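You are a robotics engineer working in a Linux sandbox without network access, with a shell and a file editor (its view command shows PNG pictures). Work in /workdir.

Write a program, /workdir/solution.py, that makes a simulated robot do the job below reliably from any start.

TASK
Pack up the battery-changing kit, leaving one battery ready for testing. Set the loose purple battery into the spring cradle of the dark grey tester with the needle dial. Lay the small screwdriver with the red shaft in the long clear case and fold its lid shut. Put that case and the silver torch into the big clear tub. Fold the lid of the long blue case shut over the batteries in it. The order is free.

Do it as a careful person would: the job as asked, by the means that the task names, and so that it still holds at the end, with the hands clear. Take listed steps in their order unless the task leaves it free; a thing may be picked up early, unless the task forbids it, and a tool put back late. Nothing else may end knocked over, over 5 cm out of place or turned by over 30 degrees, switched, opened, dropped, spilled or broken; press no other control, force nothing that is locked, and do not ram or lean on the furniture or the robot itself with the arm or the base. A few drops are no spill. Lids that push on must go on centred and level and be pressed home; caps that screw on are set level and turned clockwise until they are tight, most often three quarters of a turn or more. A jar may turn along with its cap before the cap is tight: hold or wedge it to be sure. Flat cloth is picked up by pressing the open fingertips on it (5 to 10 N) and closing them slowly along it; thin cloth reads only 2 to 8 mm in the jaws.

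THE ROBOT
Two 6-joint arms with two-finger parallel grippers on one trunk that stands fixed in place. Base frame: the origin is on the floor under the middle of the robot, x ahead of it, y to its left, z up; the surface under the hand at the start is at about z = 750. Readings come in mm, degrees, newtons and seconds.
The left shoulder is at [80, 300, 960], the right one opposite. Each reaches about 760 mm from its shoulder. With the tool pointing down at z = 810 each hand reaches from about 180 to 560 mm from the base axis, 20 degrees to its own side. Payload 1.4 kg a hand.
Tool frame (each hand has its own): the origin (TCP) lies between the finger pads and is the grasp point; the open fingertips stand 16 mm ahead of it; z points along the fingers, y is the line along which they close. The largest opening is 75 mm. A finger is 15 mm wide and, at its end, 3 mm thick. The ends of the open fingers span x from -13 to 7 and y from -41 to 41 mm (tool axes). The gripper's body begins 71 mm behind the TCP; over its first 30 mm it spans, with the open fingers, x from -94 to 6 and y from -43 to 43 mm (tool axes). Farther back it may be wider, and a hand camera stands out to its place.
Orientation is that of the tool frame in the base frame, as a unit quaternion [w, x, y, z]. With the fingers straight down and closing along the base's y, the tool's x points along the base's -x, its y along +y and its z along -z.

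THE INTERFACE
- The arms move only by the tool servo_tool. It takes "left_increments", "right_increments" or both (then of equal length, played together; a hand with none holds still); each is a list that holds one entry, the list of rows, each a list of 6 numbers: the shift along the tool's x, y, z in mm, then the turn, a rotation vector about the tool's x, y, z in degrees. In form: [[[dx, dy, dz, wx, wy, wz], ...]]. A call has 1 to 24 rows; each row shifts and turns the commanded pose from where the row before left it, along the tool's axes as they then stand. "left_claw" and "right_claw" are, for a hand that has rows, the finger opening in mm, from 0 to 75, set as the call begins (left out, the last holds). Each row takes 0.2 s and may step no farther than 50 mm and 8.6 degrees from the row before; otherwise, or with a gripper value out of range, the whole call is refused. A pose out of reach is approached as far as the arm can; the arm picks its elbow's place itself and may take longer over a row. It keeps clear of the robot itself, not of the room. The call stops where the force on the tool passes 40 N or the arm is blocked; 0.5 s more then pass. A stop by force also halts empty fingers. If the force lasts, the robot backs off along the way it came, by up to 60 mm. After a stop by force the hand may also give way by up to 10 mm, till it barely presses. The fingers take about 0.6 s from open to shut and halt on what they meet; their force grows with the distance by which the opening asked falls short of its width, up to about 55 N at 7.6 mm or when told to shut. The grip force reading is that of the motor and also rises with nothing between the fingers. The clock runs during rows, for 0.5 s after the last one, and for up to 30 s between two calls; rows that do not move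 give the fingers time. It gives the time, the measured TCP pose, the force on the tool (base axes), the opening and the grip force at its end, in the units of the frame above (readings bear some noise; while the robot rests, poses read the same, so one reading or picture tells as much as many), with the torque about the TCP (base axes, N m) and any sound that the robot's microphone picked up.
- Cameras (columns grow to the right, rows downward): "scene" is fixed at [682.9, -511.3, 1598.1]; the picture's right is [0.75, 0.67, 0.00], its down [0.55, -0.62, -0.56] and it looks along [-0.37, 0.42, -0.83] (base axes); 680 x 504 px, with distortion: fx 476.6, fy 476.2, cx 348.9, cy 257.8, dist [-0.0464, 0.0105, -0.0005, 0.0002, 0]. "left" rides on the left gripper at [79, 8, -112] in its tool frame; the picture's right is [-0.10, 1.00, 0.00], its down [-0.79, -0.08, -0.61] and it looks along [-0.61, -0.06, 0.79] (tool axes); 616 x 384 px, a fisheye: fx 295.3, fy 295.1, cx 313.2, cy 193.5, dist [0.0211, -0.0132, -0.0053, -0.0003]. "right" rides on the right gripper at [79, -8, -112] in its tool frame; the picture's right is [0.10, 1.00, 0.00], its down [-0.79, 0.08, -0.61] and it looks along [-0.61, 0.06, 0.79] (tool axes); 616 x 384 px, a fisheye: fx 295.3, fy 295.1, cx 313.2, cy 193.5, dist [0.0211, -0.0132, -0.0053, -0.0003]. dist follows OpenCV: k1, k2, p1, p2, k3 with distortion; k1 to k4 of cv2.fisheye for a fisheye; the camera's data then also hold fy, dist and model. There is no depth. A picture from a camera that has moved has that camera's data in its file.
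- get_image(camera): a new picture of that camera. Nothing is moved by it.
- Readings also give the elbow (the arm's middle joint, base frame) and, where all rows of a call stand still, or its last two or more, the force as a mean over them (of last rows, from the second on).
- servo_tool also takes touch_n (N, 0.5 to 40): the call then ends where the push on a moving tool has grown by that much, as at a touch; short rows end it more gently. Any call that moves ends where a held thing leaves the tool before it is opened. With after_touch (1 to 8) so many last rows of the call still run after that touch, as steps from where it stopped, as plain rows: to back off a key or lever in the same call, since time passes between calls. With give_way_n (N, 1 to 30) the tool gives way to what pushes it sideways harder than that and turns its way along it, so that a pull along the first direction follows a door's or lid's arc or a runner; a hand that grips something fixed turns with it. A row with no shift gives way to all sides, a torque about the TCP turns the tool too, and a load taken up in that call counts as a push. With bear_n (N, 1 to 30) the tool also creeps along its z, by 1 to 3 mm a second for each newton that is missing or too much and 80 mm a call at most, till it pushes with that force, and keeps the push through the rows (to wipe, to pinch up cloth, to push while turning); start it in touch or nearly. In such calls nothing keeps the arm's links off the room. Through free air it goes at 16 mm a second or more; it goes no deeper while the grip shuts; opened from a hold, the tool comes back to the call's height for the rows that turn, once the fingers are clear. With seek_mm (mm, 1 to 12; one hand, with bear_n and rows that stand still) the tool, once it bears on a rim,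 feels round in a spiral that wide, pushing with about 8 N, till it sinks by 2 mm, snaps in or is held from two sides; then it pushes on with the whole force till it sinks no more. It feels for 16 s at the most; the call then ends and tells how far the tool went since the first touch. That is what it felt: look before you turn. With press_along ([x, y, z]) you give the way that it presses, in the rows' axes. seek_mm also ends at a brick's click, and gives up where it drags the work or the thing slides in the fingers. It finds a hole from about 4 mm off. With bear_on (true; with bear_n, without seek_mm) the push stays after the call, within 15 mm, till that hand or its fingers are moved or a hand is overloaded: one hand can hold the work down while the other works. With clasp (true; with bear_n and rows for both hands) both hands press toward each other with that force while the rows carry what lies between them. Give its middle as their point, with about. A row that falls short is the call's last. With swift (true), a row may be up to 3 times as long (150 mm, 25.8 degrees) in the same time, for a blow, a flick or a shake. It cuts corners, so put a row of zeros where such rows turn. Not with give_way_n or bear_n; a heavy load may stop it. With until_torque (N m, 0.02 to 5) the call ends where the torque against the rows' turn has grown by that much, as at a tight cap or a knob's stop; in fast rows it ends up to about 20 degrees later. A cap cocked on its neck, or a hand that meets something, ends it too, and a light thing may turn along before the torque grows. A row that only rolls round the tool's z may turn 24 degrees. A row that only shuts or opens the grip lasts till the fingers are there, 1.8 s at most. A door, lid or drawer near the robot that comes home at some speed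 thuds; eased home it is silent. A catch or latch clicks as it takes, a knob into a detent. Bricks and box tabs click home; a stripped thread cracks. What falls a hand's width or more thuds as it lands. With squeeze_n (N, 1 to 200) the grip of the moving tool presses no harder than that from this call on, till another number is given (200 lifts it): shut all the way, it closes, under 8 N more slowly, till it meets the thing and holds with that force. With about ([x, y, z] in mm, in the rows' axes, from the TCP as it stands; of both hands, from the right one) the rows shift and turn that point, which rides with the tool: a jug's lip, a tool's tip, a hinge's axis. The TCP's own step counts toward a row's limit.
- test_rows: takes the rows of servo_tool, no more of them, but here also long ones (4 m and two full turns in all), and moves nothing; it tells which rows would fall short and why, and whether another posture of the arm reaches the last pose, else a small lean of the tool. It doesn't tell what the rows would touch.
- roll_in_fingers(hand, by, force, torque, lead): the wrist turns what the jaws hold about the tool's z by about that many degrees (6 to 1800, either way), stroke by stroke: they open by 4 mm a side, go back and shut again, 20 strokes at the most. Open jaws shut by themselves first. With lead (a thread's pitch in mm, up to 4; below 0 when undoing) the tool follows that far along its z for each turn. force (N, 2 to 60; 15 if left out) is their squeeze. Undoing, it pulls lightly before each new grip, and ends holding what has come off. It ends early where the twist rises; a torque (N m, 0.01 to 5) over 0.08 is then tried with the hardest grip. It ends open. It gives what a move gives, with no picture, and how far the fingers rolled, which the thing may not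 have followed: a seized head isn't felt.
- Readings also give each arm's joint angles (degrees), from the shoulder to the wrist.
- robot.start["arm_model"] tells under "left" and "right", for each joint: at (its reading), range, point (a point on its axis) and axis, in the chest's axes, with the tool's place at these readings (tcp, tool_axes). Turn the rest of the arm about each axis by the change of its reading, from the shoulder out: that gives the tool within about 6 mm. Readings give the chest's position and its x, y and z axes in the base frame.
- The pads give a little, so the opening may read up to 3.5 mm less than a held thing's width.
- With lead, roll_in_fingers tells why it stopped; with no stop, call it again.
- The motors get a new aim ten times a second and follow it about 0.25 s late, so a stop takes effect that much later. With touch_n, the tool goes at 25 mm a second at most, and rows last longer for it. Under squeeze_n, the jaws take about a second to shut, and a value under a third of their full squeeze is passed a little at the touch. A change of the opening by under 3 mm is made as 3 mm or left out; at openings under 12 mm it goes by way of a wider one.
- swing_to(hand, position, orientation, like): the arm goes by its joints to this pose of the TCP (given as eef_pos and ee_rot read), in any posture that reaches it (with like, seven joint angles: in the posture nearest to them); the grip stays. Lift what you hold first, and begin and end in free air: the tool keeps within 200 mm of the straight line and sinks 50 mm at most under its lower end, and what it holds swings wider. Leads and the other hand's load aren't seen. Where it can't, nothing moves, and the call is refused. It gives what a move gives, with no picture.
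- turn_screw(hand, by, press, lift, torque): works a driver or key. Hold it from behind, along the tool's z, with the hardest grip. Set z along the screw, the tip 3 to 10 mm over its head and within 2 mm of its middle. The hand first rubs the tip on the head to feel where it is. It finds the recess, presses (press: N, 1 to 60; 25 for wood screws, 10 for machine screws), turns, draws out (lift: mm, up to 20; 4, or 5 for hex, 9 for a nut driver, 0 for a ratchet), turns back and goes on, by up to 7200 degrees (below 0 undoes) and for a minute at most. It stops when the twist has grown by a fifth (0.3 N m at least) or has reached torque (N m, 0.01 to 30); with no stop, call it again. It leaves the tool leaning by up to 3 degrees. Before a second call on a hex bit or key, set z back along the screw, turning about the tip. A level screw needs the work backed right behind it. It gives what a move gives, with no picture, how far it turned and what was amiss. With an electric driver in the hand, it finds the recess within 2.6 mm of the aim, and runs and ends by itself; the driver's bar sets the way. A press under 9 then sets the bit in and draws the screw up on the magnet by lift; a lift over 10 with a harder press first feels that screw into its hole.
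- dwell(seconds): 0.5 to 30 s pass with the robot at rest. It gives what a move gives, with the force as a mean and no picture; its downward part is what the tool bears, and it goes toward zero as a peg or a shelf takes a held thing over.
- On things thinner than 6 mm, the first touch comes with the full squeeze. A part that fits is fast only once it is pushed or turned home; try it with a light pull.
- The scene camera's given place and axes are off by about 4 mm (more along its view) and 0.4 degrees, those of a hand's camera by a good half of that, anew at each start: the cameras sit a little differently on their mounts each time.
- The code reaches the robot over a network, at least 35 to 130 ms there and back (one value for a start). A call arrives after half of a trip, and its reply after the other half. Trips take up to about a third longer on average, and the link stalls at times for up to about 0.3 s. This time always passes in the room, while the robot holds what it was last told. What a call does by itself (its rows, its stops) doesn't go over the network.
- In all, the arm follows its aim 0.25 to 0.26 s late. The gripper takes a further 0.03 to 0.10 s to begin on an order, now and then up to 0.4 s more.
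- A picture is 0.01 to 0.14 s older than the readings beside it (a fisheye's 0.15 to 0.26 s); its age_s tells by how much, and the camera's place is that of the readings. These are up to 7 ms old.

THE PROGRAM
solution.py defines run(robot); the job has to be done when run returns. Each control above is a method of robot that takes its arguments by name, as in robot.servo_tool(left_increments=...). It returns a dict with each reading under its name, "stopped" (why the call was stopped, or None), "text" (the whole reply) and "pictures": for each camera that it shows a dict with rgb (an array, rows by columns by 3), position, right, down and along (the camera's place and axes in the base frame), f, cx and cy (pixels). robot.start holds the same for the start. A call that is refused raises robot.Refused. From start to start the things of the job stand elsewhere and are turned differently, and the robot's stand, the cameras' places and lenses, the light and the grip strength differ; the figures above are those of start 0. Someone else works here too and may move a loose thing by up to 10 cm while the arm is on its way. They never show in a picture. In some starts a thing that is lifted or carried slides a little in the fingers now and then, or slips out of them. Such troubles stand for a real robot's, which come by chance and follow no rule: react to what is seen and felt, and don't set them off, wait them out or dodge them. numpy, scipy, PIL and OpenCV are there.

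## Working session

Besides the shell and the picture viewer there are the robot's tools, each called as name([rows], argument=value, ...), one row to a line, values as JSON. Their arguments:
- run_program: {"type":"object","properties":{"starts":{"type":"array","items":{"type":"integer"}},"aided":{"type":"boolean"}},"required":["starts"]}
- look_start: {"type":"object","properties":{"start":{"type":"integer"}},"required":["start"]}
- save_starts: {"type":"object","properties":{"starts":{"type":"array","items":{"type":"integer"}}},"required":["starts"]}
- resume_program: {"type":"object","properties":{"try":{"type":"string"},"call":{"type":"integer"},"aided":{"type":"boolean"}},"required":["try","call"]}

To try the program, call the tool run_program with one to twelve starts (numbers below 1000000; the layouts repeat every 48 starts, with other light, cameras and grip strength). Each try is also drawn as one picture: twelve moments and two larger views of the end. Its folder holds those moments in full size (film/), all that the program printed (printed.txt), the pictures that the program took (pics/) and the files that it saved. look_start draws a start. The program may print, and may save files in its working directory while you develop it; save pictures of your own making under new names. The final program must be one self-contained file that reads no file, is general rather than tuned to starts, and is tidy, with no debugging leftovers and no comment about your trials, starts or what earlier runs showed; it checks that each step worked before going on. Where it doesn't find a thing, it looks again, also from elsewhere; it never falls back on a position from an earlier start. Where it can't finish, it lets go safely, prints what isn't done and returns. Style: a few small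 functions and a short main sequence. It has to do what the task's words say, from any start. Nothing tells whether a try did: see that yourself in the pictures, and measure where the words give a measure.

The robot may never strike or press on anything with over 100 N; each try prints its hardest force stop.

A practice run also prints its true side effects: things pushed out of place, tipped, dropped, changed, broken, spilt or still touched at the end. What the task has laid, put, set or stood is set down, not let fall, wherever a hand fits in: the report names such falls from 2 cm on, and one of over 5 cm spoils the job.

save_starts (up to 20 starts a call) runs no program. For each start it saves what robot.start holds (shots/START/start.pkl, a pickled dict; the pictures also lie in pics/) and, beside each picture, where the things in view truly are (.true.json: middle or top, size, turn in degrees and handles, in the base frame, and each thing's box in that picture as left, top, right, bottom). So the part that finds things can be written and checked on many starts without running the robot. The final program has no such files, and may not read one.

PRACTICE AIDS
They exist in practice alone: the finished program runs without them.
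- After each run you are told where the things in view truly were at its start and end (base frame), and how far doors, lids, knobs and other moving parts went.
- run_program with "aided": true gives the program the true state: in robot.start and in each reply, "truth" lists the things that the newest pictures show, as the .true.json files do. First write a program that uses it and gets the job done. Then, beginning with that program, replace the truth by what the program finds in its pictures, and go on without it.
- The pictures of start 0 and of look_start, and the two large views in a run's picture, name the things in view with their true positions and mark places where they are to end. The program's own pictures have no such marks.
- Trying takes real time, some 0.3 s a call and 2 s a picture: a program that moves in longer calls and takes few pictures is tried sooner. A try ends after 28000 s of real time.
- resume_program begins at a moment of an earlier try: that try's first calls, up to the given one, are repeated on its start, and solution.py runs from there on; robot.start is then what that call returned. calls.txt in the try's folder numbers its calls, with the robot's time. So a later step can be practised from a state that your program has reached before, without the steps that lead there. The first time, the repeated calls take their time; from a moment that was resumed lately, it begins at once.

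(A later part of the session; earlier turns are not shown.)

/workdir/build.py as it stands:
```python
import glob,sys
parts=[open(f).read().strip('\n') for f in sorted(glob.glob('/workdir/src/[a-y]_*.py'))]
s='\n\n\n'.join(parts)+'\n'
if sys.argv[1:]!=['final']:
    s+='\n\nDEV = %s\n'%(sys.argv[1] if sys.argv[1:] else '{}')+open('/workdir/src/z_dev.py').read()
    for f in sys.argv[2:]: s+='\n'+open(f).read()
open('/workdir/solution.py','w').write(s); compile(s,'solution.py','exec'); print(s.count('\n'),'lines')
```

```bash
cd /workdir && cat src/c_views.py src/d_room.py
```

```text
# ---------------------------------------------------------------- pictures

def camera_pose(picture):
    return frame([picture["right"], picture["down"], picture["along"]], picture["position"])


def sample(image, pixels, border=0):
    """The image's values at an array of pixels of any shape."""
    flat = pixels.reshape(-1, 2).astype(np.float32)
    padded = np.pad(flat, ((0, -len(flat) % 1024), (0, 0))).reshape(-1, 1024, 2)
    values = cv2.remap(image, padded, None, cv2.INTER_LINEAR, borderValue=(border,) * 4)
    return values.reshape(-1, *image.shape[2:])[:len(flat)].reshape(pixels.shape[:-1] + image.shape[2:])


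def blur(image, sigma):
    return cv2.GaussianBlur(image, (0, 0), sigma)


class View:
    """A picture with the best estimate of where it was taken from."""

    def __init__(self, picture, chain=None, links=None, gap=75):
        self.lens, self.rgb, self.chain, self.links = picture, np.asarray(picture["rgb"], np.uint8), chain, links
        self.pose = self.given = camera_pose(picture)
        self.own_error = np.zeros(6)
        self.grain = None
        self.measure_colours()
        self.clear = self.past_hand(gap) if chain else np.ones(self.red.shape, np.uint8)

    def measure_colours(self):
        """Takes colours relative to the table's wood, which cancels the colour cast.

        The tints red, blue and light are log ratios; shadows do not show in the first two.
        """
        logs = np.log(blur(np.float32(self.rgb), 1.0) + 3)
        tints = np.dstack([logs[..., 0] - logs[..., 1], logs[..., 2] - logs[..., 1], logs[..., 1]])
        wood = np.median(tints[cv2.inRange(tints, (-0.1, -1, 3), (0.4, -0.22, 6)) > 0], 0)
        self.tints = tints - wood
        self.red, self.blue, self.light = np.moveaxis(self.tints, 2, 0)
        self.gain = np.exp(-wood[2] - np.array([wood[0], 0, wood[1]]))

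    def channels(self, pixels):
        """The relative red, green and blue at the pixels, then the three tints."""
        return np.concatenate([self.gain * (3.0 + sample(self.rgb, pixels)), sample(self.tints, pixels)], -1)

    def shows(self, pixels):
        return sample(np.float32(self.clear), pixels) > 0.9

    def past_hand(self, gap):
        """Marks the pixels that are hidden neither by the hand nor by the lens's rim."""
        rows, cols = np.indices(self.red.shape)
        clear = (np.hypot(cols - self.lens["cx"], rows - self.lens["cy"]) < 300).astype(np.uint8)
        sections = [lattice([back, front], [gap / 2, gap / 2 + thick], [z]) for z, back, front, thick in FINGER]
        pieces = [np.vstack(pair) * [1, side, 1] for pair in zip(sections, sections[1:]) for side in (-1, 1)]
        for piece in pieces + [lattice([-92, 8], np.linspace(-55, 55, 9), [-58, -85])]:
            pixels = self.project(piece, self.chain.true_mount(self.chain.errors))
            cv2.fillConvexPoly(clear, cv2.convexHull(np.int32(pixels + 0.5)), 0)
        return cv2.erode(clear, np.ones((5, 5)))

    def hide(self, shape):
        """Leaves out of account what lies behind some balls: rows of x, y, z and radius."""
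        radii = 3 + self.lens["f"] * shape[:, 3] / norm(shape[:, :3] - self.pose[:3, 3], axis=1)
        for (col, row), radius in zip(self.project(shape[:, :3]), radii):
            cv2.circle(self.clear, (int(col), int(row)), int(radius), 0, -1)

    def project(self, points, pose=None):
        x, y, z = np.moveaxis(apply(inv(self.pose if pose is None else pose), points), -1, 0)
        k, radius = self.lens["dist"], np.hypot(x, y) + 1e-9
        if self.lens.get("model") == "fisheye":
            angle = np.arctan2(radius, z).clip(0, 1.5)
            scale = angle * np.polyval([k[3], k[2], k[1], k[0], 1], angle ** 2) / radius
            u, v = x * scale, y * scale
        else:
            x, y = x / np.maximum(z, radius / 2), y / np.maximum(z, radius / 2)
            square = x * x + y * y
            scale = np.polyval([k[4], k[1], k[0], 1], square)
            u = x * scale + 2 * k[2] * x * y + k[3] * (square + 2 * x * x)
            v = y * scale + 2 * k[3] * x * y + k[2] * (square + 2 * y * y)
        return np.stack([self.lens["f"] * u + self.lens["cx"], self.lens["fy"] * v + self.lens["cy"]], -1)


def find_fingertips(chain, views):
    """Takes the camera's shift on its mount from where the dark, open fingertips show."""
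    found = []
    for expected in views[0].project(FINGER_MARKS, chain.mount):
        pixels = lattice(np.arange(-22, 22, 0.25), np.arange(-24, 26, 0.25), [0])[:, :2].reshape(176, -1, 2) + expected
        brightest = np.max([view.channels(pixels)[..., 0] for view in views], 0)
        count, labels, stats, _ = cv2.connectedComponentsWithStats(np.uint8(brightest < 0.72))
        finger = pixels[labels == 1 + stats[1:, 4].argmax()] if count > 1 else pixels[0]
        found.append(finger[finger[:, 1] < finger[:, 1].min() + 5].mean(0))
    fit = least_squares(lambda moved: (views[0].project(FINGER_MARKS - moved, chain.mount) - found).ravel(), np.zeros(3))
    if norm(fit.fun) < 3 and norm(fit.x) < 12:
        chain.errors[6:9] = chain.likely_errors[6:9] = fit.x


# ---------------------------------------------------------------- calibration on the table's grain

CELL, PATCH = 1.5, 20       # the table's map has cells of that size, and a patch reaches that many cells round its middle
MAP_CORNER = np.array([160, -800, TABLE])
MAP_KNOTS = (MAP_CORNER + CELL * lattice(np.arange(1.5, 496, 4), np.arange(1.5, 1068, 4), [0])).reshape(124, -1, 3)


class Grain(NamedTuple):
    """The wood's fine pattern on the table's map, the share of each patch that it covers, and the pose it was laid out from."""
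    pattern: np.ndarray
    cover: np.ndarray
    pose: np.ndarray


def map_grain(view):
    """Lays a view's grain out on the table's map, leaving out things and shadows' edges."""
    grey = np.log(view.rgb.mean(2, dtype=np.float32) + 8)
    smooth = blur(grey, 2.0)
    edge = np.hypot(cv2.Sobel(smooth, -1, 1, 0), cv2.Sobel(smooth, -1, 0, 1)) / 8 > 0.025
    wood = (abs(blur(view.red, 1.5)) < 0.16) & (abs(blur(view.blue, 1.5) + 0.18) < 0.3) & (view.light > -1.3)
    wood = cv2.erode((wood & ~edge) * view.clear, np.ones((5, 5)))
    slant = norm((MAP_KNOTS - view.pose[:3, 3])[..., :2], axis=-1) / (view.pose[2, 3] - TABLE)
    pixels, slant = (cv2.resize(np.float32(knots), None, fx=4, fy=4) for knots in (view.project(MAP_KNOTS), slant))
    mask = np.float32((sample(np.float32(wood), pixels) > 0.9) & (slant < 2))
    values = sample(grey, pixels) * mask
    fine, coarse = (blur(values, s / CELL) / (blur(mask, s / CELL) + 1e-4) for s in (1.3, 6))
    cover = cv2.blur(mask, (2 * PATCH + 1,) * 2)[::PATCH, ::PATCH].copy()
    view.grain = Grain(np.int8(100 * np.tanh((fine - coarse) / 0.025) * mask), cover, view.pose)


def peak_offset(before, peak, after):
    return (after - before) / (2 * (2 * peak - before - after) + 1e-9)


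def shared_patches(one, other):
    return np.argwhere((one.cover > 0.65) & (other.cover > 0.5)) * PATCH


def match_grain(one, other, reach):
    """Pairs of rays, each in its camera's axes, that meet the same patch of the table."""
    def cut(grain, middle, half):
        return np.float32(grain.pattern[middle[0] - half:middle[0] + half + 1, middle[1] - half:middle[1] + half + 1])

    cells, pairs = int(reach / CELL), []
    for middle in shared_patches(one, other):
        if np.any(middle < PATCH + cells) or np.any(middle + PATCH + cells >= one.pattern.shape):
            continue
        scores = cv2.matchTemplate(cut(other, middle, PATCH + cells), cut(one, middle, PATCH), cv2.TM_CCORR_NORMED)
        _, best, _, (col, row) = cv2.minMaxLoc(scores)
        if best > 0.35 and 0 < row < 2 * cells and 0 < col < 2 * cells:
            moved = [row - cells + peak_offset(*scores[row - 1:row + 2, col]),
                     col - cells + peak_offset(*scores[row, col - 1:col + 2])]
            pairs.append([apply(inv(one.pose), MAP_CORNER + CELL * np.r_[middle, 0]),
                          apply(inv(other.pose), MAP_CORNER + CELL * np.r_[middle + moved, 0])])
    return np.reshape(pairs, (-1, 2, 3))


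def meet_table(poses, rays):
    """Where rays meet the table, and how that moves with a shift and a turn of their camera."""
    along = np.einsum("nij,nj->ni", poses[:, :3, :3], rays)
    along *= ((TABLE - poses[:, 2, 3]) / along[:, 2])[:, None]
    by_shift = np.concatenate([np.tile(np.eye(2), (len(rays), 1, 1)), -along[:, :2, None] / along[:, 2:, None]], 2)
    by_turn = np.radians(np.cross(along[:, None], by_shift))
    return (poses[:, :3, 3] + along)[:, :2], np.concatenate([by_shift, by_turn], 2)


class Calibration:
    """Finds the arms' errors and the cameras' true poses that make all pictures agree on the table."""
    OWN_SPREAD = {"scene": np.array([5, 5, 5, 0.4, 0.4, 0.4]), "hand": np.array([0.5, 0.5, 0.5, 0.1, 0.1, 0.1])}
    RECENT = 8

    def __init__(self, chains, survey):
        self.chains, self.survey, self.views = chains, survey, list(survey)
        for reach in (54, 24, 9):
            for view in survey:
                self.place(view)
                map_grain(view)
            self.matches = {(a, b): match_grain(a.grain, b.grain, reach) for a, b in itertools.combinations(survey, 2)}
            self.solve(np.geomspace(reach / 2, max(1, reach / 15), 8))

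    def place(self, view):
        base = view.chain.true_camera(view.links, view.chain.errors) if view.chain else view.given
        view.pose = nudged(base, view.own_error)

    def add(self, view):
        self.place(view)
        map_grain(view)
        self.views = self.survey + self.views[len(self.survey):][-self.RECENT:]
        self.matches = {pair: rays for pair, rays in self.matches.items() if set(pair) <= set(self.views)}
        for old in sorted(self.views, key=lambda old: len(shared_patches(view.grain, old.grain)))[-6:]:
            self.matches[view, old] = match_grain(view.grain, old.grain, 9)
        self.views.append(view)
        self.solve([3, 1.5, 1])

    def pose_slopes(self):
        """How each view's pose changes with the unknowns: the arms' errors, then each view's own."""
        count = len(self.views)
        slopes = np.hstack([np.zeros((6 * count, 36)), np.eye(6 * count)])
        for i, view in enumerate(self.views):
            if view.chain:
                chain, column = view.chain, 18 * self.chains.index(view.chain)
                poses = [chain.true_camera(view.links, chain.errors + e) for e in 0.01 * np.eye(19, 18)]
                slopes[6 * i:6 * i + 6, column:column + 18] = np.transpose(
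                    [difference(pose, poses[-1]) / 0.01 for pose in poses[:-1]])
        return slopes

    def solve(self, tolerances):
        rays = np.concatenate(list(self.matches.values()))
        owners = np.concatenate([np.tile([self.views.index(view) for view in pair], (len(matches), 1))
                                 for pair, matches in self.matches.items()])
        columns = np.broadcast_to(6 * owners[:, None, :, None] + np.arange(6), (len(rays), 2, 2, 6)).ravel()
        spreads = np.concatenate([chain.ERROR_SPREAD for chain in self.chains] +
                                 [self.OWN_SPREAD["hand" if view.chain else "scene"] for view in self.views])
        likely = np.concatenate([chain.likely_errors for chain in self.chains] + [np.zeros(6 * len(self.views))])
        slopes = self.pose_slopes()
        for tolerance in tolerances:
            poses = np.array([view.pose for view in self.views])
            (a, by_a), (b, by_b) = (meet_table(poses[owners[:, k]], rays[:, k]) for k in (0, 1))
            weight = 1 / (1 + np.sum((a - b) ** 2, 1) / tolerance ** 2) / max(tolerance / 2, 1)
            entries = np.stack([by_a, -by_b], 2) * weight[:, None, None, None]
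            jacobian = sparse.csr_matrix((entries.ravel(), (np.arange(2 * len(rays)).repeat(12), columns)),
                                         (2 * len(rays), len(slopes)))
            state = np.concatenate([c.errors for c in self.chains] + [v.own_error for v in self.views])
            normal = slopes.T @ (jacobian.T @ jacobian).toarray() @ slopes + np.diag(spreads ** -2.0)
            pull = slopes.T @ (jacobian.T @ ((a - b) * weight[:, None]).ravel()) + (state - likely) / spreads ** 2
            state -= np.linalg.solve(normal, pull)
            for chain, errors in zip(self.chains, state[:36].reshape(2, 18)):
                chain.errors = errors
            for view, error in zip(self.views, state[36:].reshape(-1, 6)):
                view.own_error = error
                self.place(view)
# ---------------------------------------------------------------- shapes and room to move

DOWN = np.diag([-1.0, 1, -1, 1])
FREE_AIR = TABLE + 140
AMPLE = 16.0
NOTHING = np.zeros((0, 4))
FINGER = np.array([                 # sections along the tool's z: z, x from, x to, thickness
    (16, -5, 5, 3), (0, -21, 6, 5.5), (-20, -41, 7, 11), (-34, -60, 8, 16), (-43, -92, 9, 22), (-62, -92, 10, 22)])
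FINGER_MARKS = np.array([[5.3, -39.3, 12.5], [5.3, 39.3, 12.5]])


def block(low, high, spacing=6.0):
    """Points that fill a box."""
    return lattice(*(np.linspace(a, b, int(np.ceil((b - a) / spacing)) + 1) for a, b in zip(low, high)))


def rounded_square(half, z, count=48, stretch=1.018):
    """A level ring that is a little longer along y than along x."""
    around = np.linspace(0, 2 * np.pi, count, endpoint=False)
    ring = np.c_[np.cos(around), np.sin(around), 0 * around]
    return half * ring / norm(ring, 3.4, axis=1, keepdims=True) * [1 / stretch, stretch, 0] + z * Z


def balls(points, radius=0.0):
    return np.c_[points, np.full(len(points), radius)]


def placed(pose, shape):
    return np.c_[apply(pose, shape[:, :3]), shape[:, 3]]


@functools.lru_cache
def hand_shape(gap):
    """The hand as balls in the tool's frame: rows of x, y, z and radius."""
    pieces = [[[80, 0, -118, 22], [-44, 0, -105, 34], [-82, 0, -88, 22], [-44, 0, -165, 40], [-44, 0, -235, 48]],
              balls(block((0, 0, -118), (60, 0, -118), 15), 10), balls(lattice(range(-86, 1, 12), [-36, 36], [-72]), 9),
              balls(lattice([-86, -1], [-22, -7, 7, 22], [-72]), 9)]
    for z in (14.5, 8, 0, -10, -21, -34, -52):
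        back, front, thickness = (np.interp(-z, -FINGER[:, 0], FINGER[:, i]) for i in (1, 2, 3))
        xs = np.linspace(back + thickness / 3, front - thickness / 3, int((front - back) / (thickness / 2 + 6)) + 2)
        pieces.append(balls(lattice(xs, [(gap + thickness) / 2, -(gap + thickness) / 2], [z]), thickness / 2))
    return np.vstack(pieces)


def lowest(poses, shape):
    return np.min(poses[..., 2, :3] @ shape[:, :3].T - shape[:, 3], -1) + poses[..., 2, 3]


def raised(poses, shape, floor):
    """The poses, lifted as far as it takes to keep the shape above a floor."""
    poses = np.array(poses)
    poses[..., 2, 3] += np.maximum(0, floor - lowest(poses, shape))
    return poses


def leaning(chain, position, yaw, lean):
    """A pose with the fingers down, but leaning away from the arm's foot."""
    return shift(position) @ turn(lean * unit(np.cross(position - chain.points[0], Z))) @ turn(yaw * Z) @ DOWN


class Room:
    """What a hand has to keep clear of: a floor, the beam that bears the arms and the given points."""
    BEAM = np.vstack([block((160, -430, 796), (160, 430, 860)), block((60, -430, 860), (160, 430, 860), 8)])

    def __init__(self, clouds, floor=TABLE):
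        self.tree, self.floor = cKDTree(np.vstack([self.BEAM, *clouds])), floor

    def clearance(self, poses, shape):
        """For each pose, how far the shape stays from everything."""
        poses = np.array(poses)
        points = shape[:, :3] @ poses[:, :3, :3].transpose(0, 2, 1) + poses[:, None, :3, 3]
        free = np.where(shape[:, 2] < -25, points[..., 2] - self.floor, np.inf)
        for part in (shape[:, 3] <= 11, shape[:, 3] > 11):
            nearest = self.tree.query(points[:, part], distance_upper_bound=AMPLE + shape[part, 3].max(initial=0))[0]
            free[:, part] = np.minimum(free[:, part], nearest)
        return np.min(free - shape[:, 3], 1, initial=np.inf)

    def crowding(self, poses, shape):
        """For each pose, what it costs to come so close to things."""
        clearance = self.clearance(poses, shape)
        return np.where(clearance > 2, 40 / clearance.clip(2, AMPLE) - 40 / AMPLE, np.inf)


BODY = Room([rounded_square(48, z) + [60, y, 0] for y in (-300, 300) for z in range(860, 1020, 8)], floor=0)


def clears_body(chain, stations, shape):
    """Whether the robot, which goes by its motors' angles, will let the hand pass by its own body."""
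    way = np.linspace(stations[:-1], stations[1:], 6).reshape(-1, 6)
    return BODY.clearance([chain.forward(motors)[0] for motors in way], shape).min() > 12


def cheapest(options, rate, budget):
    """The best outcome of rate(option, budget left) over (cost, option) pairs, that cost added; or None."""
    best = None
    for cost, option in sorted(options, key=lambda pair: pair[0]):
        if cost + 0.3 >= budget:
            break
        outcome = rate(option, budget - cost)
        if outcome and outcome.cost + cost < budget:
            budget = outcome.cost + cost
            best = outcome._replace(cost=budget)
    return best


class Route(NamedTuple):
    """A way down from free air: its top, a pose just short of the goal, and the goal."""
    cost: float
    top: np.ndarray = None
    near: np.ndarray = None
    goal: np.ndarray = None


def route_to(chain, goal, shape, room, budget, load=NOTHING):
    """The roomiest way down to a pose, or None; the camera sees that pose from its top, and its last leg runs along the fingers.

    The shape has to keep clear of the room all the way, the load only higher up, where it could catch on a rim.
    """
    near = goal @ shift(-32 * Z)
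    stations, efforts = zip(chain.reach(goal), chain.reach(near))
    if max(efforts) >= budget or not clears_body(chain, stations, shape):
        return None
    shape = np.vstack([shape, balls([apply(inv(goal), chain.forward(stations[0])[1][4])], 48)])
    least = room.crowding(between(near, goal, 8), shape).max()
    outward = unit((goal[:3, 3] - chain.points[0]) * [1, 1, 0])

    def rate(bend, budget):
        for back in (0, 35, 70, 105):
            top = raised(nudged(near @ shift(-back * Z), np.r_[-bend[0] * outward, bend[1] * np.cross(outward, Z)]), shape, FREE_AIR)
            if chain.sees(top, goal[:3, 3]):
                break
        if not chain.may_reach(top[None])[0]:
            return None
        way = np.array(between(top, near, 9))
        cost = max(room.crowding(way, shape).max(), room.crowding(way[way[:, 2, 3] > goal[2, 3] + 75], load).max(initial=0)) - least
        motors, effort = chain.reach(top) if cost < budget else (None, np.inf)
        if effort < budget and clears_body(chain, [stations[1], motors], shape[:-1]):
            return Route(max(cost, 0) + effort, top, near, goal)

    bends = (0, 0), (30, 0), (0, 12), (30, 12), (70, 0), (70, 12), (0, 24), (-30, 0)
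    repeats = sum(norm((goal - old) * [100, 100, 100, 1]) < 12 for old in chain.tried)
    return cheapest([(least + max(efforts) + 2.5 * repeats + 0.02 * i, bend) for i, bend in enumerate(bends)], rate, budget)


def best_route(chain, costs, goals, shape, room, budget, load=NOTHING):
    """The best route to any of an array of goals, each of which has a cost of its own."""
    likely = chain.may_reach(goals) & (costs < budget)
    if not likely.any():
        return None
    options = [(cost + crowding, (goal, crowding)) for cost, goal, crowding
               in zip(costs[likely], goals[likely], room.crowding(goals[likely], shape))]

    def rate(option, budget):
        route = route_to(chain, option[0], shape, room, budget + option[1], load)
        return route and route._replace(cost=route.cost - option[1])

    return cheapest(options, rate, budget)
```

```bash
cd /workdir && cat src/f_finding.py src/h_bench.py
```

```text
# ---------------------------------------------------------------- finding things

FLAT = np.eye(6)[[0, 1, 5]]         # the freedoms of a thing that lies on a known floor
LOOSE = np.eye(6)[[0, 1, 2, 4, 5]]  # those of one that may lie at any height and tilt


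class Sighting(NamedTuple):
    """A fitted pose and the share of the visible outline that agrees with it, less if little is visible."""
    pose: np.ndarray
    agreement: float


def sleeve_rim(eye, corners):
    """Points that go round the side which a round band along x turns to the eye."""
    middle, (length, _, width) = corners.mean(0), np.ptp(corners, axis=0)
    toward = (eye - middle)[1:]
    around = np.radians(heading(toward)) + np.arccos(min(width / 2 / norm(toward), 0.9)) * np.linspace(-1, 1, 13)
    arc = middle + width / 2 * np.c_[0 * around, np.cos(around), np.sin(around)]
    return np.vstack([arc + length / 2 * X, arc[::-1] - length / 2 * X])


def outline(view, pose, corners, sleeved, count=64):
    """Points, in the thing's frame, that go round a part as the view sees it."""
    eye = apply(inv(pose), view.pose[:3, 3])
    corners = sleeve_rim(eye, corners) if sleeved else corners
    rays = corners - eye
    along = unit(rays.mean(0))
    flat = 1000 * rays @ np.linalg.svd(along[None])[2][1:].T / (rays @ along)[:, None]
    order = np.arange(len(flat)) if sleeved else cv2.convexHull(np.float32(flat), returnPoints=False).ravel()
    order = np.append(order, order[0])
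    length = np.r_[0, np.cumsum(norm(np.diff(flat[order], axis=0), axis=1))]
    stations = np.linspace(0, length[-1], count, endpoint=False)
    return np.transpose([np.interp(stations, length, column) for column in corners[order].T])


def edge_offsets(view, pose, points, paint, freedoms, reach):
    """For the visible points of an outline: how far out the picture's edge lies (pixels, nan
    where there is none), and how the point moves outward with each freedom of the pose."""
    pixels, *moved = view.project(np.array([apply(pose @ step_pose(step), points) for step in [np.zeros(6), *freedoms]]))
    normals = (np.roll(pixels, 1, 0) - np.roll(pixels, -1, 0))[:, ::-1] * [1, -1]
    normals *= np.sign(np.sum(normals * (pixels - pixels.mean(0)))) / (norm(normals, axis=1, keepdims=True) + 1e-9)
    steps = np.arange(-reach - 1.5, reach + 1.6, 0.5)
    lines = pixels[:, None] + steps[:, None] * normals[:, None]
    beside = normals[:, None, ::-1] * [1, -1]
    values = view.channels(np.array([lines - beside, lines, lines + beside])).mean(0) @ paint.contrast
    falls = sum(values[:, i:i - 6] - values[:, 6 - i:len(steps) - i] for i in (0, 1, 2)) / 2.5
    clear = view.shows(lines)
    falls *= clear[:, :-6] & clear[:, 6:]
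    best = 1 + np.argmax((np.minimum(falls, 0.3 + falls / 4) * (1 - (steps[3:-3] / reach) ** 2 / 2))[:, 1:-1], 1)
    before, peak, after = (falls[np.arange(len(best)), best + i] for i in (-1, 0, 1))
    offsets = np.where(peak > 0.12, steps[best + 3] + np.clip(peak_offset(before, peak, after), -1, 1) / 2, np.nan)
    seen = clear[:, abs(steps) < 2.6].all(1)
    return offsets[seen], np.sum((np.array(moved) - pixels) * normals, 2).T[seen]


def fit_outline(kind, pose, views, freedoms=FLAT, reaches=(8, 5, 3, 3)):
    """Moves the pose till the parts' outlines lie on the pictures' edges."""
    for reach in reaches:
        found = [edge_offsets(view, pose, outline(view, pose, corners, kind.sleeved), paint, freedoms, reach)
                 for view in views for corners, paint in kind.parts]
        offsets, slopes = (np.concatenate(column) for column in zip(*found))
        good, change = np.isfinite(offsets), np.zeros(len(freedoms))
        for tolerance in np.geomspace(reach, reach / 4, 5):
            weighted = slopes[good].T / (1 + ((offsets[good] - slopes[good] @ change) / tolerance) ** 2) ** 2
            change = np.linalg.solve(weighted @ slopes[good] + 0.1 * np.eye(len(change)), weighted @ offsets[good])
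        pose = pose @ step_pose(change @ freedoms)
    agreeing = np.sum(abs(offsets - slopes @ change) < 1.5)
    return Sighting(pose, agreeing / max(len(offsets), 0.65 * 64 * len(kind.parts)))


def paint_map(views, paint, cells):
    """For each point, the share of the views in which it shows the paint."""
    hits, looks = 0, 0.3
    for view in views:
        painted = cv2.inRange(view.tints, paint.low, paint.high) / np.float32(255)
        both = sample(np.dstack([painted * view.clear, view.clear]), view.project(cells))
        hits, looks = hits + both[..., 0], looks + both[..., 1]
    return hits / looks


def stencil(corners, yaw, cell):
    """A filter that answers to the border of a part's footprint with nothing of its paint round it."""
    gap = 1 + int(np.ptp(corners[:, 2]) / 6 / cell)
    half = int(norm(corners[:, :2], axis=1).max() / cell) + 2 * gap + 4
    footprint = apply(turn(yaw * Z), corners)[:, 1::-1] / cell + half
    inside = cv2.fillConvexPoly(np.zeros((2 * half + 1,) * 2, np.float32),
                                cv2.convexHull(np.int32(footprint * 16)), 1, shift=4)
    ring = cv2.dilate(inside, np.ones((4 * gap + 5,) * 2)) - cv2.dilate(inside, np.ones((2 * gap + 1,) * 2))
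    border = inside - cv2.erode(inside, np.ones((2 * gap + 7,) * 2))
    return border / border.sum() - ring / ring.sum()


def likely_poses(kind, views, area, base, count=6, cell=3.0):
    """The poses at which the parts' paints stand out best."""
    xs, ys = (np.arange(low, high, cell) for low, high in zip(*area))
    yaws = np.arange(0, kind.symmetry, 6)
    scores = np.zeros((len(yaws), len(xs), len(ys)), np.float32)
    for corners, paint in kind.marks or kind.parts:
        shown = paint_map(views, paint, lattice(xs, ys, [base + corners[:, 2].mean()]).reshape(len(xs), -1, 3))
        scores += [cv2.filter2D(shown, -1, stencil(corners, yaw, cell), borderType=cv2.BORDER_REPLICATE) for yaw in yaws]
    span = int(np.ptp(kind.bulk[:, 1]) / 4 / cell) + 2
    for _ in range(count):
        k, i, j = np.unravel_index(scores.argmax(), scores.shape)
        if scores[k, i, j] > 0.15 * len(kind.parts):
            yield shift([xs[i], ys[j], base]) @ turn(yaws[k] * Z)
        scores[np.arange(k - 4, k + 5) % len(yaws), max(i - span, 0):i + span + 1, max(j - span, 0):j + span + 1] = 0


def search(kind, views, area, base, hints=(), freedoms=FLAT):
    """The best sighting of a kind of thing that lies at one of the hinted poses or else within the area."""
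    def fit(pose):
        nearest = sorted(views, key=lambda view: (not view.shows(view.project(pose[:3, 3])), norm(view.pose[:3, 3] - pose[:3, 3])))
        return fit_outline(kind, pose, nearest[:4], freedoms)

    best = Sighting(np.eye(4), 0)
    for sighting in map(fit, itertools.chain(hints, likely_poses(kind, views, area, base))):
        if sighting.agreement > best.agreement + (0.1 if hints and best.agreement else 0):
            best = sighting
        if hints and best.agreement > 0.88:
            break
    for sighting in map(fit, [best.pose @ shift(x * X) for x in (-12, 12, -24, 24)]):   # long sides fit where the ends do not
        if sighting.agreement > max(best.agreement + 0.05, 0.6):
            best = sighting
    if hints:
        turns = round(heading((inv(best.pose) @ hints[0])[:3, 0]) / kind.symmetry)
        best = best._replace(pose=best.pose @ turn(turns * kind.symmetry * Z))
    return best


def gleams(view, pose):
    """Whether the gleam along the torch's barrel shows, which it does even where its outline is lost against the tub."""
    strips = lattice(np.arange(-70, 80, 4), [-3, 0, 3, -19, 19], [30]).reshape(-1, 5, 3) - np.outer([0, 0, 0, 15, 15], Z)
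    for y in range(-16, 17, 2):
        pixels = view.project(apply(pose, strips + y * Y))
        shine = (view.channels(pixels) @ [0, 0, 0, 2, 0, 1])[view.shows(pixels).all(1)]
        if len(shine) > 12 and np.median(shine[:, :3].mean(1) - shine[:, 3:].max(1)) > 0.2:
            return True
    return False


def came_along(points, before, after):
    """Whether what shows at the points has moved with the camera from one view to the next, rather than stayed."""
    carried, stayed = before.project(points), after.project(points)
    seen = before.shows(carried) & after.shows(carried) & after.shows(stayed)
    misfits = [abs(before.channels(carried) - after.channels(pixels))[seen].sum() for pixels in (carried, stayed)]
    return misfits[0] < misfits[1]


def work_area(views):
    """The part of the table in which things may lie, from its near edge on."""
    xs = np.arange(150, 400, 3.0)
    wood = paint_map(views, WOOD, lattice(xs, np.arange(-500, 500, 10), [TABLE]).reshape(len(xs), -1, 3)).mean(1)
    edge = xs[np.argmax(wood > 0.5 * wood.max())]
    return (edge, -720), (edge + 600, 620)
# ---------------------------------------------------------------- the bench: both arms and the things

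class Grasp(NamedTuple):
    """How a thing is taken across its length."""
    stations: tuple     # where along it
    height: float       # of the gripped line above its underside
    depth: float        # how far ahead of the TCP that line lies
    width: float
    opening: float      # of the jaws as they come down round it
    release: float      # of the jaws as they let it go
    rolls: tuple        # how far the hand may lean sideways as it picks
    weight: float = 0   # in newtons
    keep_off: float = 0  # how far the fingers stay from its middle


class Thing:
    """A thing of the job; sure is the agreement from which a sighting of it counts."""

    def __init__(self, name, kind, sure, grasp=None):
        self.name, self.kind, self.sure, self.grasp = name, kind, sure, grasp
        self.pose, self.known, self.contents, self.vain_searches = None, False, [], 0
        self.drift = np.zeros(3)        # how far the robot's own work has shifted it

    def move_to(self, pose, dragged=False):
        """Notes a new pose; a leap that was not dragged is taken for someone else's doing."""
        for thing in self.contents:
            thing.move_to(pose @ inv(self.pose) @ thing.pose)
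        if self.pose is not None and (dragged or norm(pose[:3, 3] - self.pose[:3, 3]) < 30):
            self.drift += pose[:3, 3] - self.pose[:3, 3]
        self.pose = pose

    def lay(self, line, base):
        """Notes that it lies on a floor of the given height, under the line along which it was held."""
        self.move_to(shift([*line[:2, 3], base]) @ turn(heading(line[:3, 0]) * Z))

    def find(self, views, area=None, margin=0.0, freedoms=FLAT):
        """Looks for it within the area, or else round its last place, and tells whether it was seen."""
        base, hints = (TABLE, []) if self.pose is None else (self.pose[2, 3], [self.pose])
        reach = 115 + np.ptp(self.kind.bulk[:, 0]) / 2
        area = area or (self.pose[:2, 3] - reach, self.pose[:2, 3] + reach)
        sighting = search(self.kind, views, area, base, hints, freedoms)
        if sighting.agreement < self.sure + margin:
            return False
        self.move_to(sighting.pose)
        self.known = True
        return True

    def find_in_place(self, views):
        """Tells whether it can be made out just where it is expected."""
        sighting = fit_outline(self.kind, self.pose, views)
        if sighting.agreement > self.sure - 0.15:
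            self.move_to(sighting.pose)
        return sighting.agreement > self.sure - 0.15

    def points(self):
        return apply(self.pose, self.kind.bulk)

    def as_load(self, hold):
        """Its shape in the frame of the tool that holds it."""
        corners = np.vstack([part[0] for part in self.kind.parts])
        return balls(apply(hold @ shift(-self.grasp.height * Z), np.vstack([corners[::3], self.kind.bulk[::13]])))


class Bench:
    LOOKOUTS = np.array([           # joint angles from which either hand overlooks its half of the table
        (8, 5, 105, 84, 90, 0), (48, 22, 84, 80, 80, 25), (25, 36, 64, 72, 100, -15),
        (3, 24, 86, 52, 90, -65), (-20, 16, 94, 78, 84, 5)])
    PARKED = np.array([-68, 21, 90, 68, 90, 0])

    def __init__(self, robot):
        self.robot, self.arms = robot, [Arm(robot, side) for side in ("left", "right")]
        self.screwdriver = Thing("screwdriver", SCREWDRIVER, 0.65, Grasp((-15, -40), 6.5, 11, 13, 28, 23, (0, 10, 20)))
        self.torch = Thing("torch", TORCH, 0.45, Grasp((-20, -45, 5), 17, 3, 30, 46, 38, (0, 12, 24), 1.9))
        self.battery = Thing("battery", BATTERY, 0.6, Grasp((-15, -10, 0, 12), 7, 12.5, 14, 25, 19, (0, 10, 20, 30)))
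        self.clear_case = Thing("clear case", CLEAR_OPEN, 0.5, Grasp((26, -26, 38, -38), 14, 8, 68, 75, 75, (0, 6, 12), 0.9, 18))
        self.blue_case = Thing("blue case", BLUE_OPEN, 0.5)
        self.tester = Thing("tester", TESTER, 0.55)
        self.tub = Thing("tub", TUB, 0.55)
        self.things = [value for value in vars(self).values() if isinstance(value, Thing)]
        self.calibration = self.area = self.at_work = None

    def survey(self):
        """Shows the table to both hands' cameras, calibrates the arms on these pictures and finds the things."""
        views = []
        for arm in self.arms[::-1]:
            own = [self.picture(arm)]
            for lookout in self.LOOKOUTS:
                arm.swing(lookout)
                own.append(self.picture(arm))
            arm.swing(self.PARKED)
            find_fingertips(arm.chain, own)
            views += own
        views.append(self.picture())
        self.calibration = Calibration([arm.chain for arm in self.arms], views)
        self.area = work_area(views)
        for thing in self.things:
            thing.find(views, self.area)

    def use(self, arm):
        """Gets the other arm out of the way."""
        if self.at_work not in (arm, None):
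            self.at_work.swing(self.PARKED)
        self.at_work = arm

    def stand_clear(self):
        self.use(None)

    def picture(self, arm=None):
        camera = arm.side if arm else "scene"
        picture = self.robot.get_image(camera=camera)["pictures"][camera]
        if not arm:
            return View(picture)
        arm.read(camera_pose(picture) @ inv(arm.chain.mount), arm.motors)
        return View(picture, arm.chain, arm.links, arm.gap)

    def look(self, arm):
        """A view from a hand's camera, which also serves to keep the calibration up to date."""
        view = self.picture(arm)
        self.calibration.add(view)
        if arm.held:
            view.hide(placed(arm.pose @ arm.hold @ shift(-arm.held.grasp.height * Z), balls(arm.held.kind.bulk, 4)))
        return view

    def overlook(self):
        """A view from the scene camera."""
        view = self.picture()
        view.pose = self.calibration.survey[-1].pose
        for arm in self.arms:
            view.hide(arm.body())
        return view

    def locate(self, *needed):
        """Looks again for all things whose place is not known, since they may be needed or in the way."""
        for thing in self.things:
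            if not thing.known and (thing in needed or thing.vain_searches < 2) and not self.seek(thing):
                thing.vain_searches += 1
        for thing in needed:
            if not thing.known:
                raise Trouble(f"the {thing.name} is nowhere to be seen")

    def seek(self, thing):
        """Looks for a thing from more and more places."""
        last_place = np.array([400, 1, TABLE]) if thing.pose is None else thing.pose[:3, 3]
        views = []
        for arm in [arm for arm in self.arms if arm.held] or sorted(self.arms, key=lambda arm: norm(arm.chain.points[0] - last_place)):
            self.use(arm)
            for lookout in sorted(self.LOOKOUTS, key=lambda q: norm(arm.chain.forward(q)[0][:3, 3] - last_place)):
                arm.swing(lookout, claw=None if arm.held else 75)
                views += [self.look(arm)]
                if len(views) > 1 and thing.find(views + [self.overlook()], self.area, margin=0.15):
                    return True
        return thing.find(views + [self.overlook()], self.area)

    def confirm(self, thing, views):
        """Checks that a thing is still about where it was, and gives the small correction of its pose."""
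        before, points = thing.pose, thing.points()
        thing.known = thing.find(views, margin=-0.15) and norm(thing.points() - points, axis=1).max() < 15
        if not thing.known:
            raise Trouble(f"the {thing.name} is not where it was")
        return thing.pose @ inv(before)

    def mind_others(self, views, *own):
        """Makes sure that none of the other things on the table has been moved, maybe into the way."""
        for thing in self.things:
            if thing.known and thing not in own and thing.pose[2, 3] < TABLE + 1:
                before, agreement = thing.pose, fit_outline(thing.kind, thing.pose, views).agreement
                if agreement < thing.sure and thing.find(views, margin=max(0.65, agreement + 0.25) - thing.sure):
                    if norm(difference(thing.pose, before)[:3]) > 15:
                        raise Trouble(f"the {thing.name} has been moved")
                    thing.move_to(before)

    def room(self, *without):
        return Room([thing.points() for thing in self.things if thing.known and thing not in without])
```

```bash
cd /workdir && python3 build.py final && cp solution.py final_v1.py && grep -n -i -E "open\(|pickle|truth|debug|start [0-9]|run [0-9]|trial" solution.py; python3 -m pyflakes solution.py 2>&1 | head; awk '{ if (length>135) print FILENAME": "FNR": "length }' solution.py
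```

```text
1845 lines
python3.13: No module named pyflakes
solution.py: 1011: 138
solution.py: 1592: 137
```

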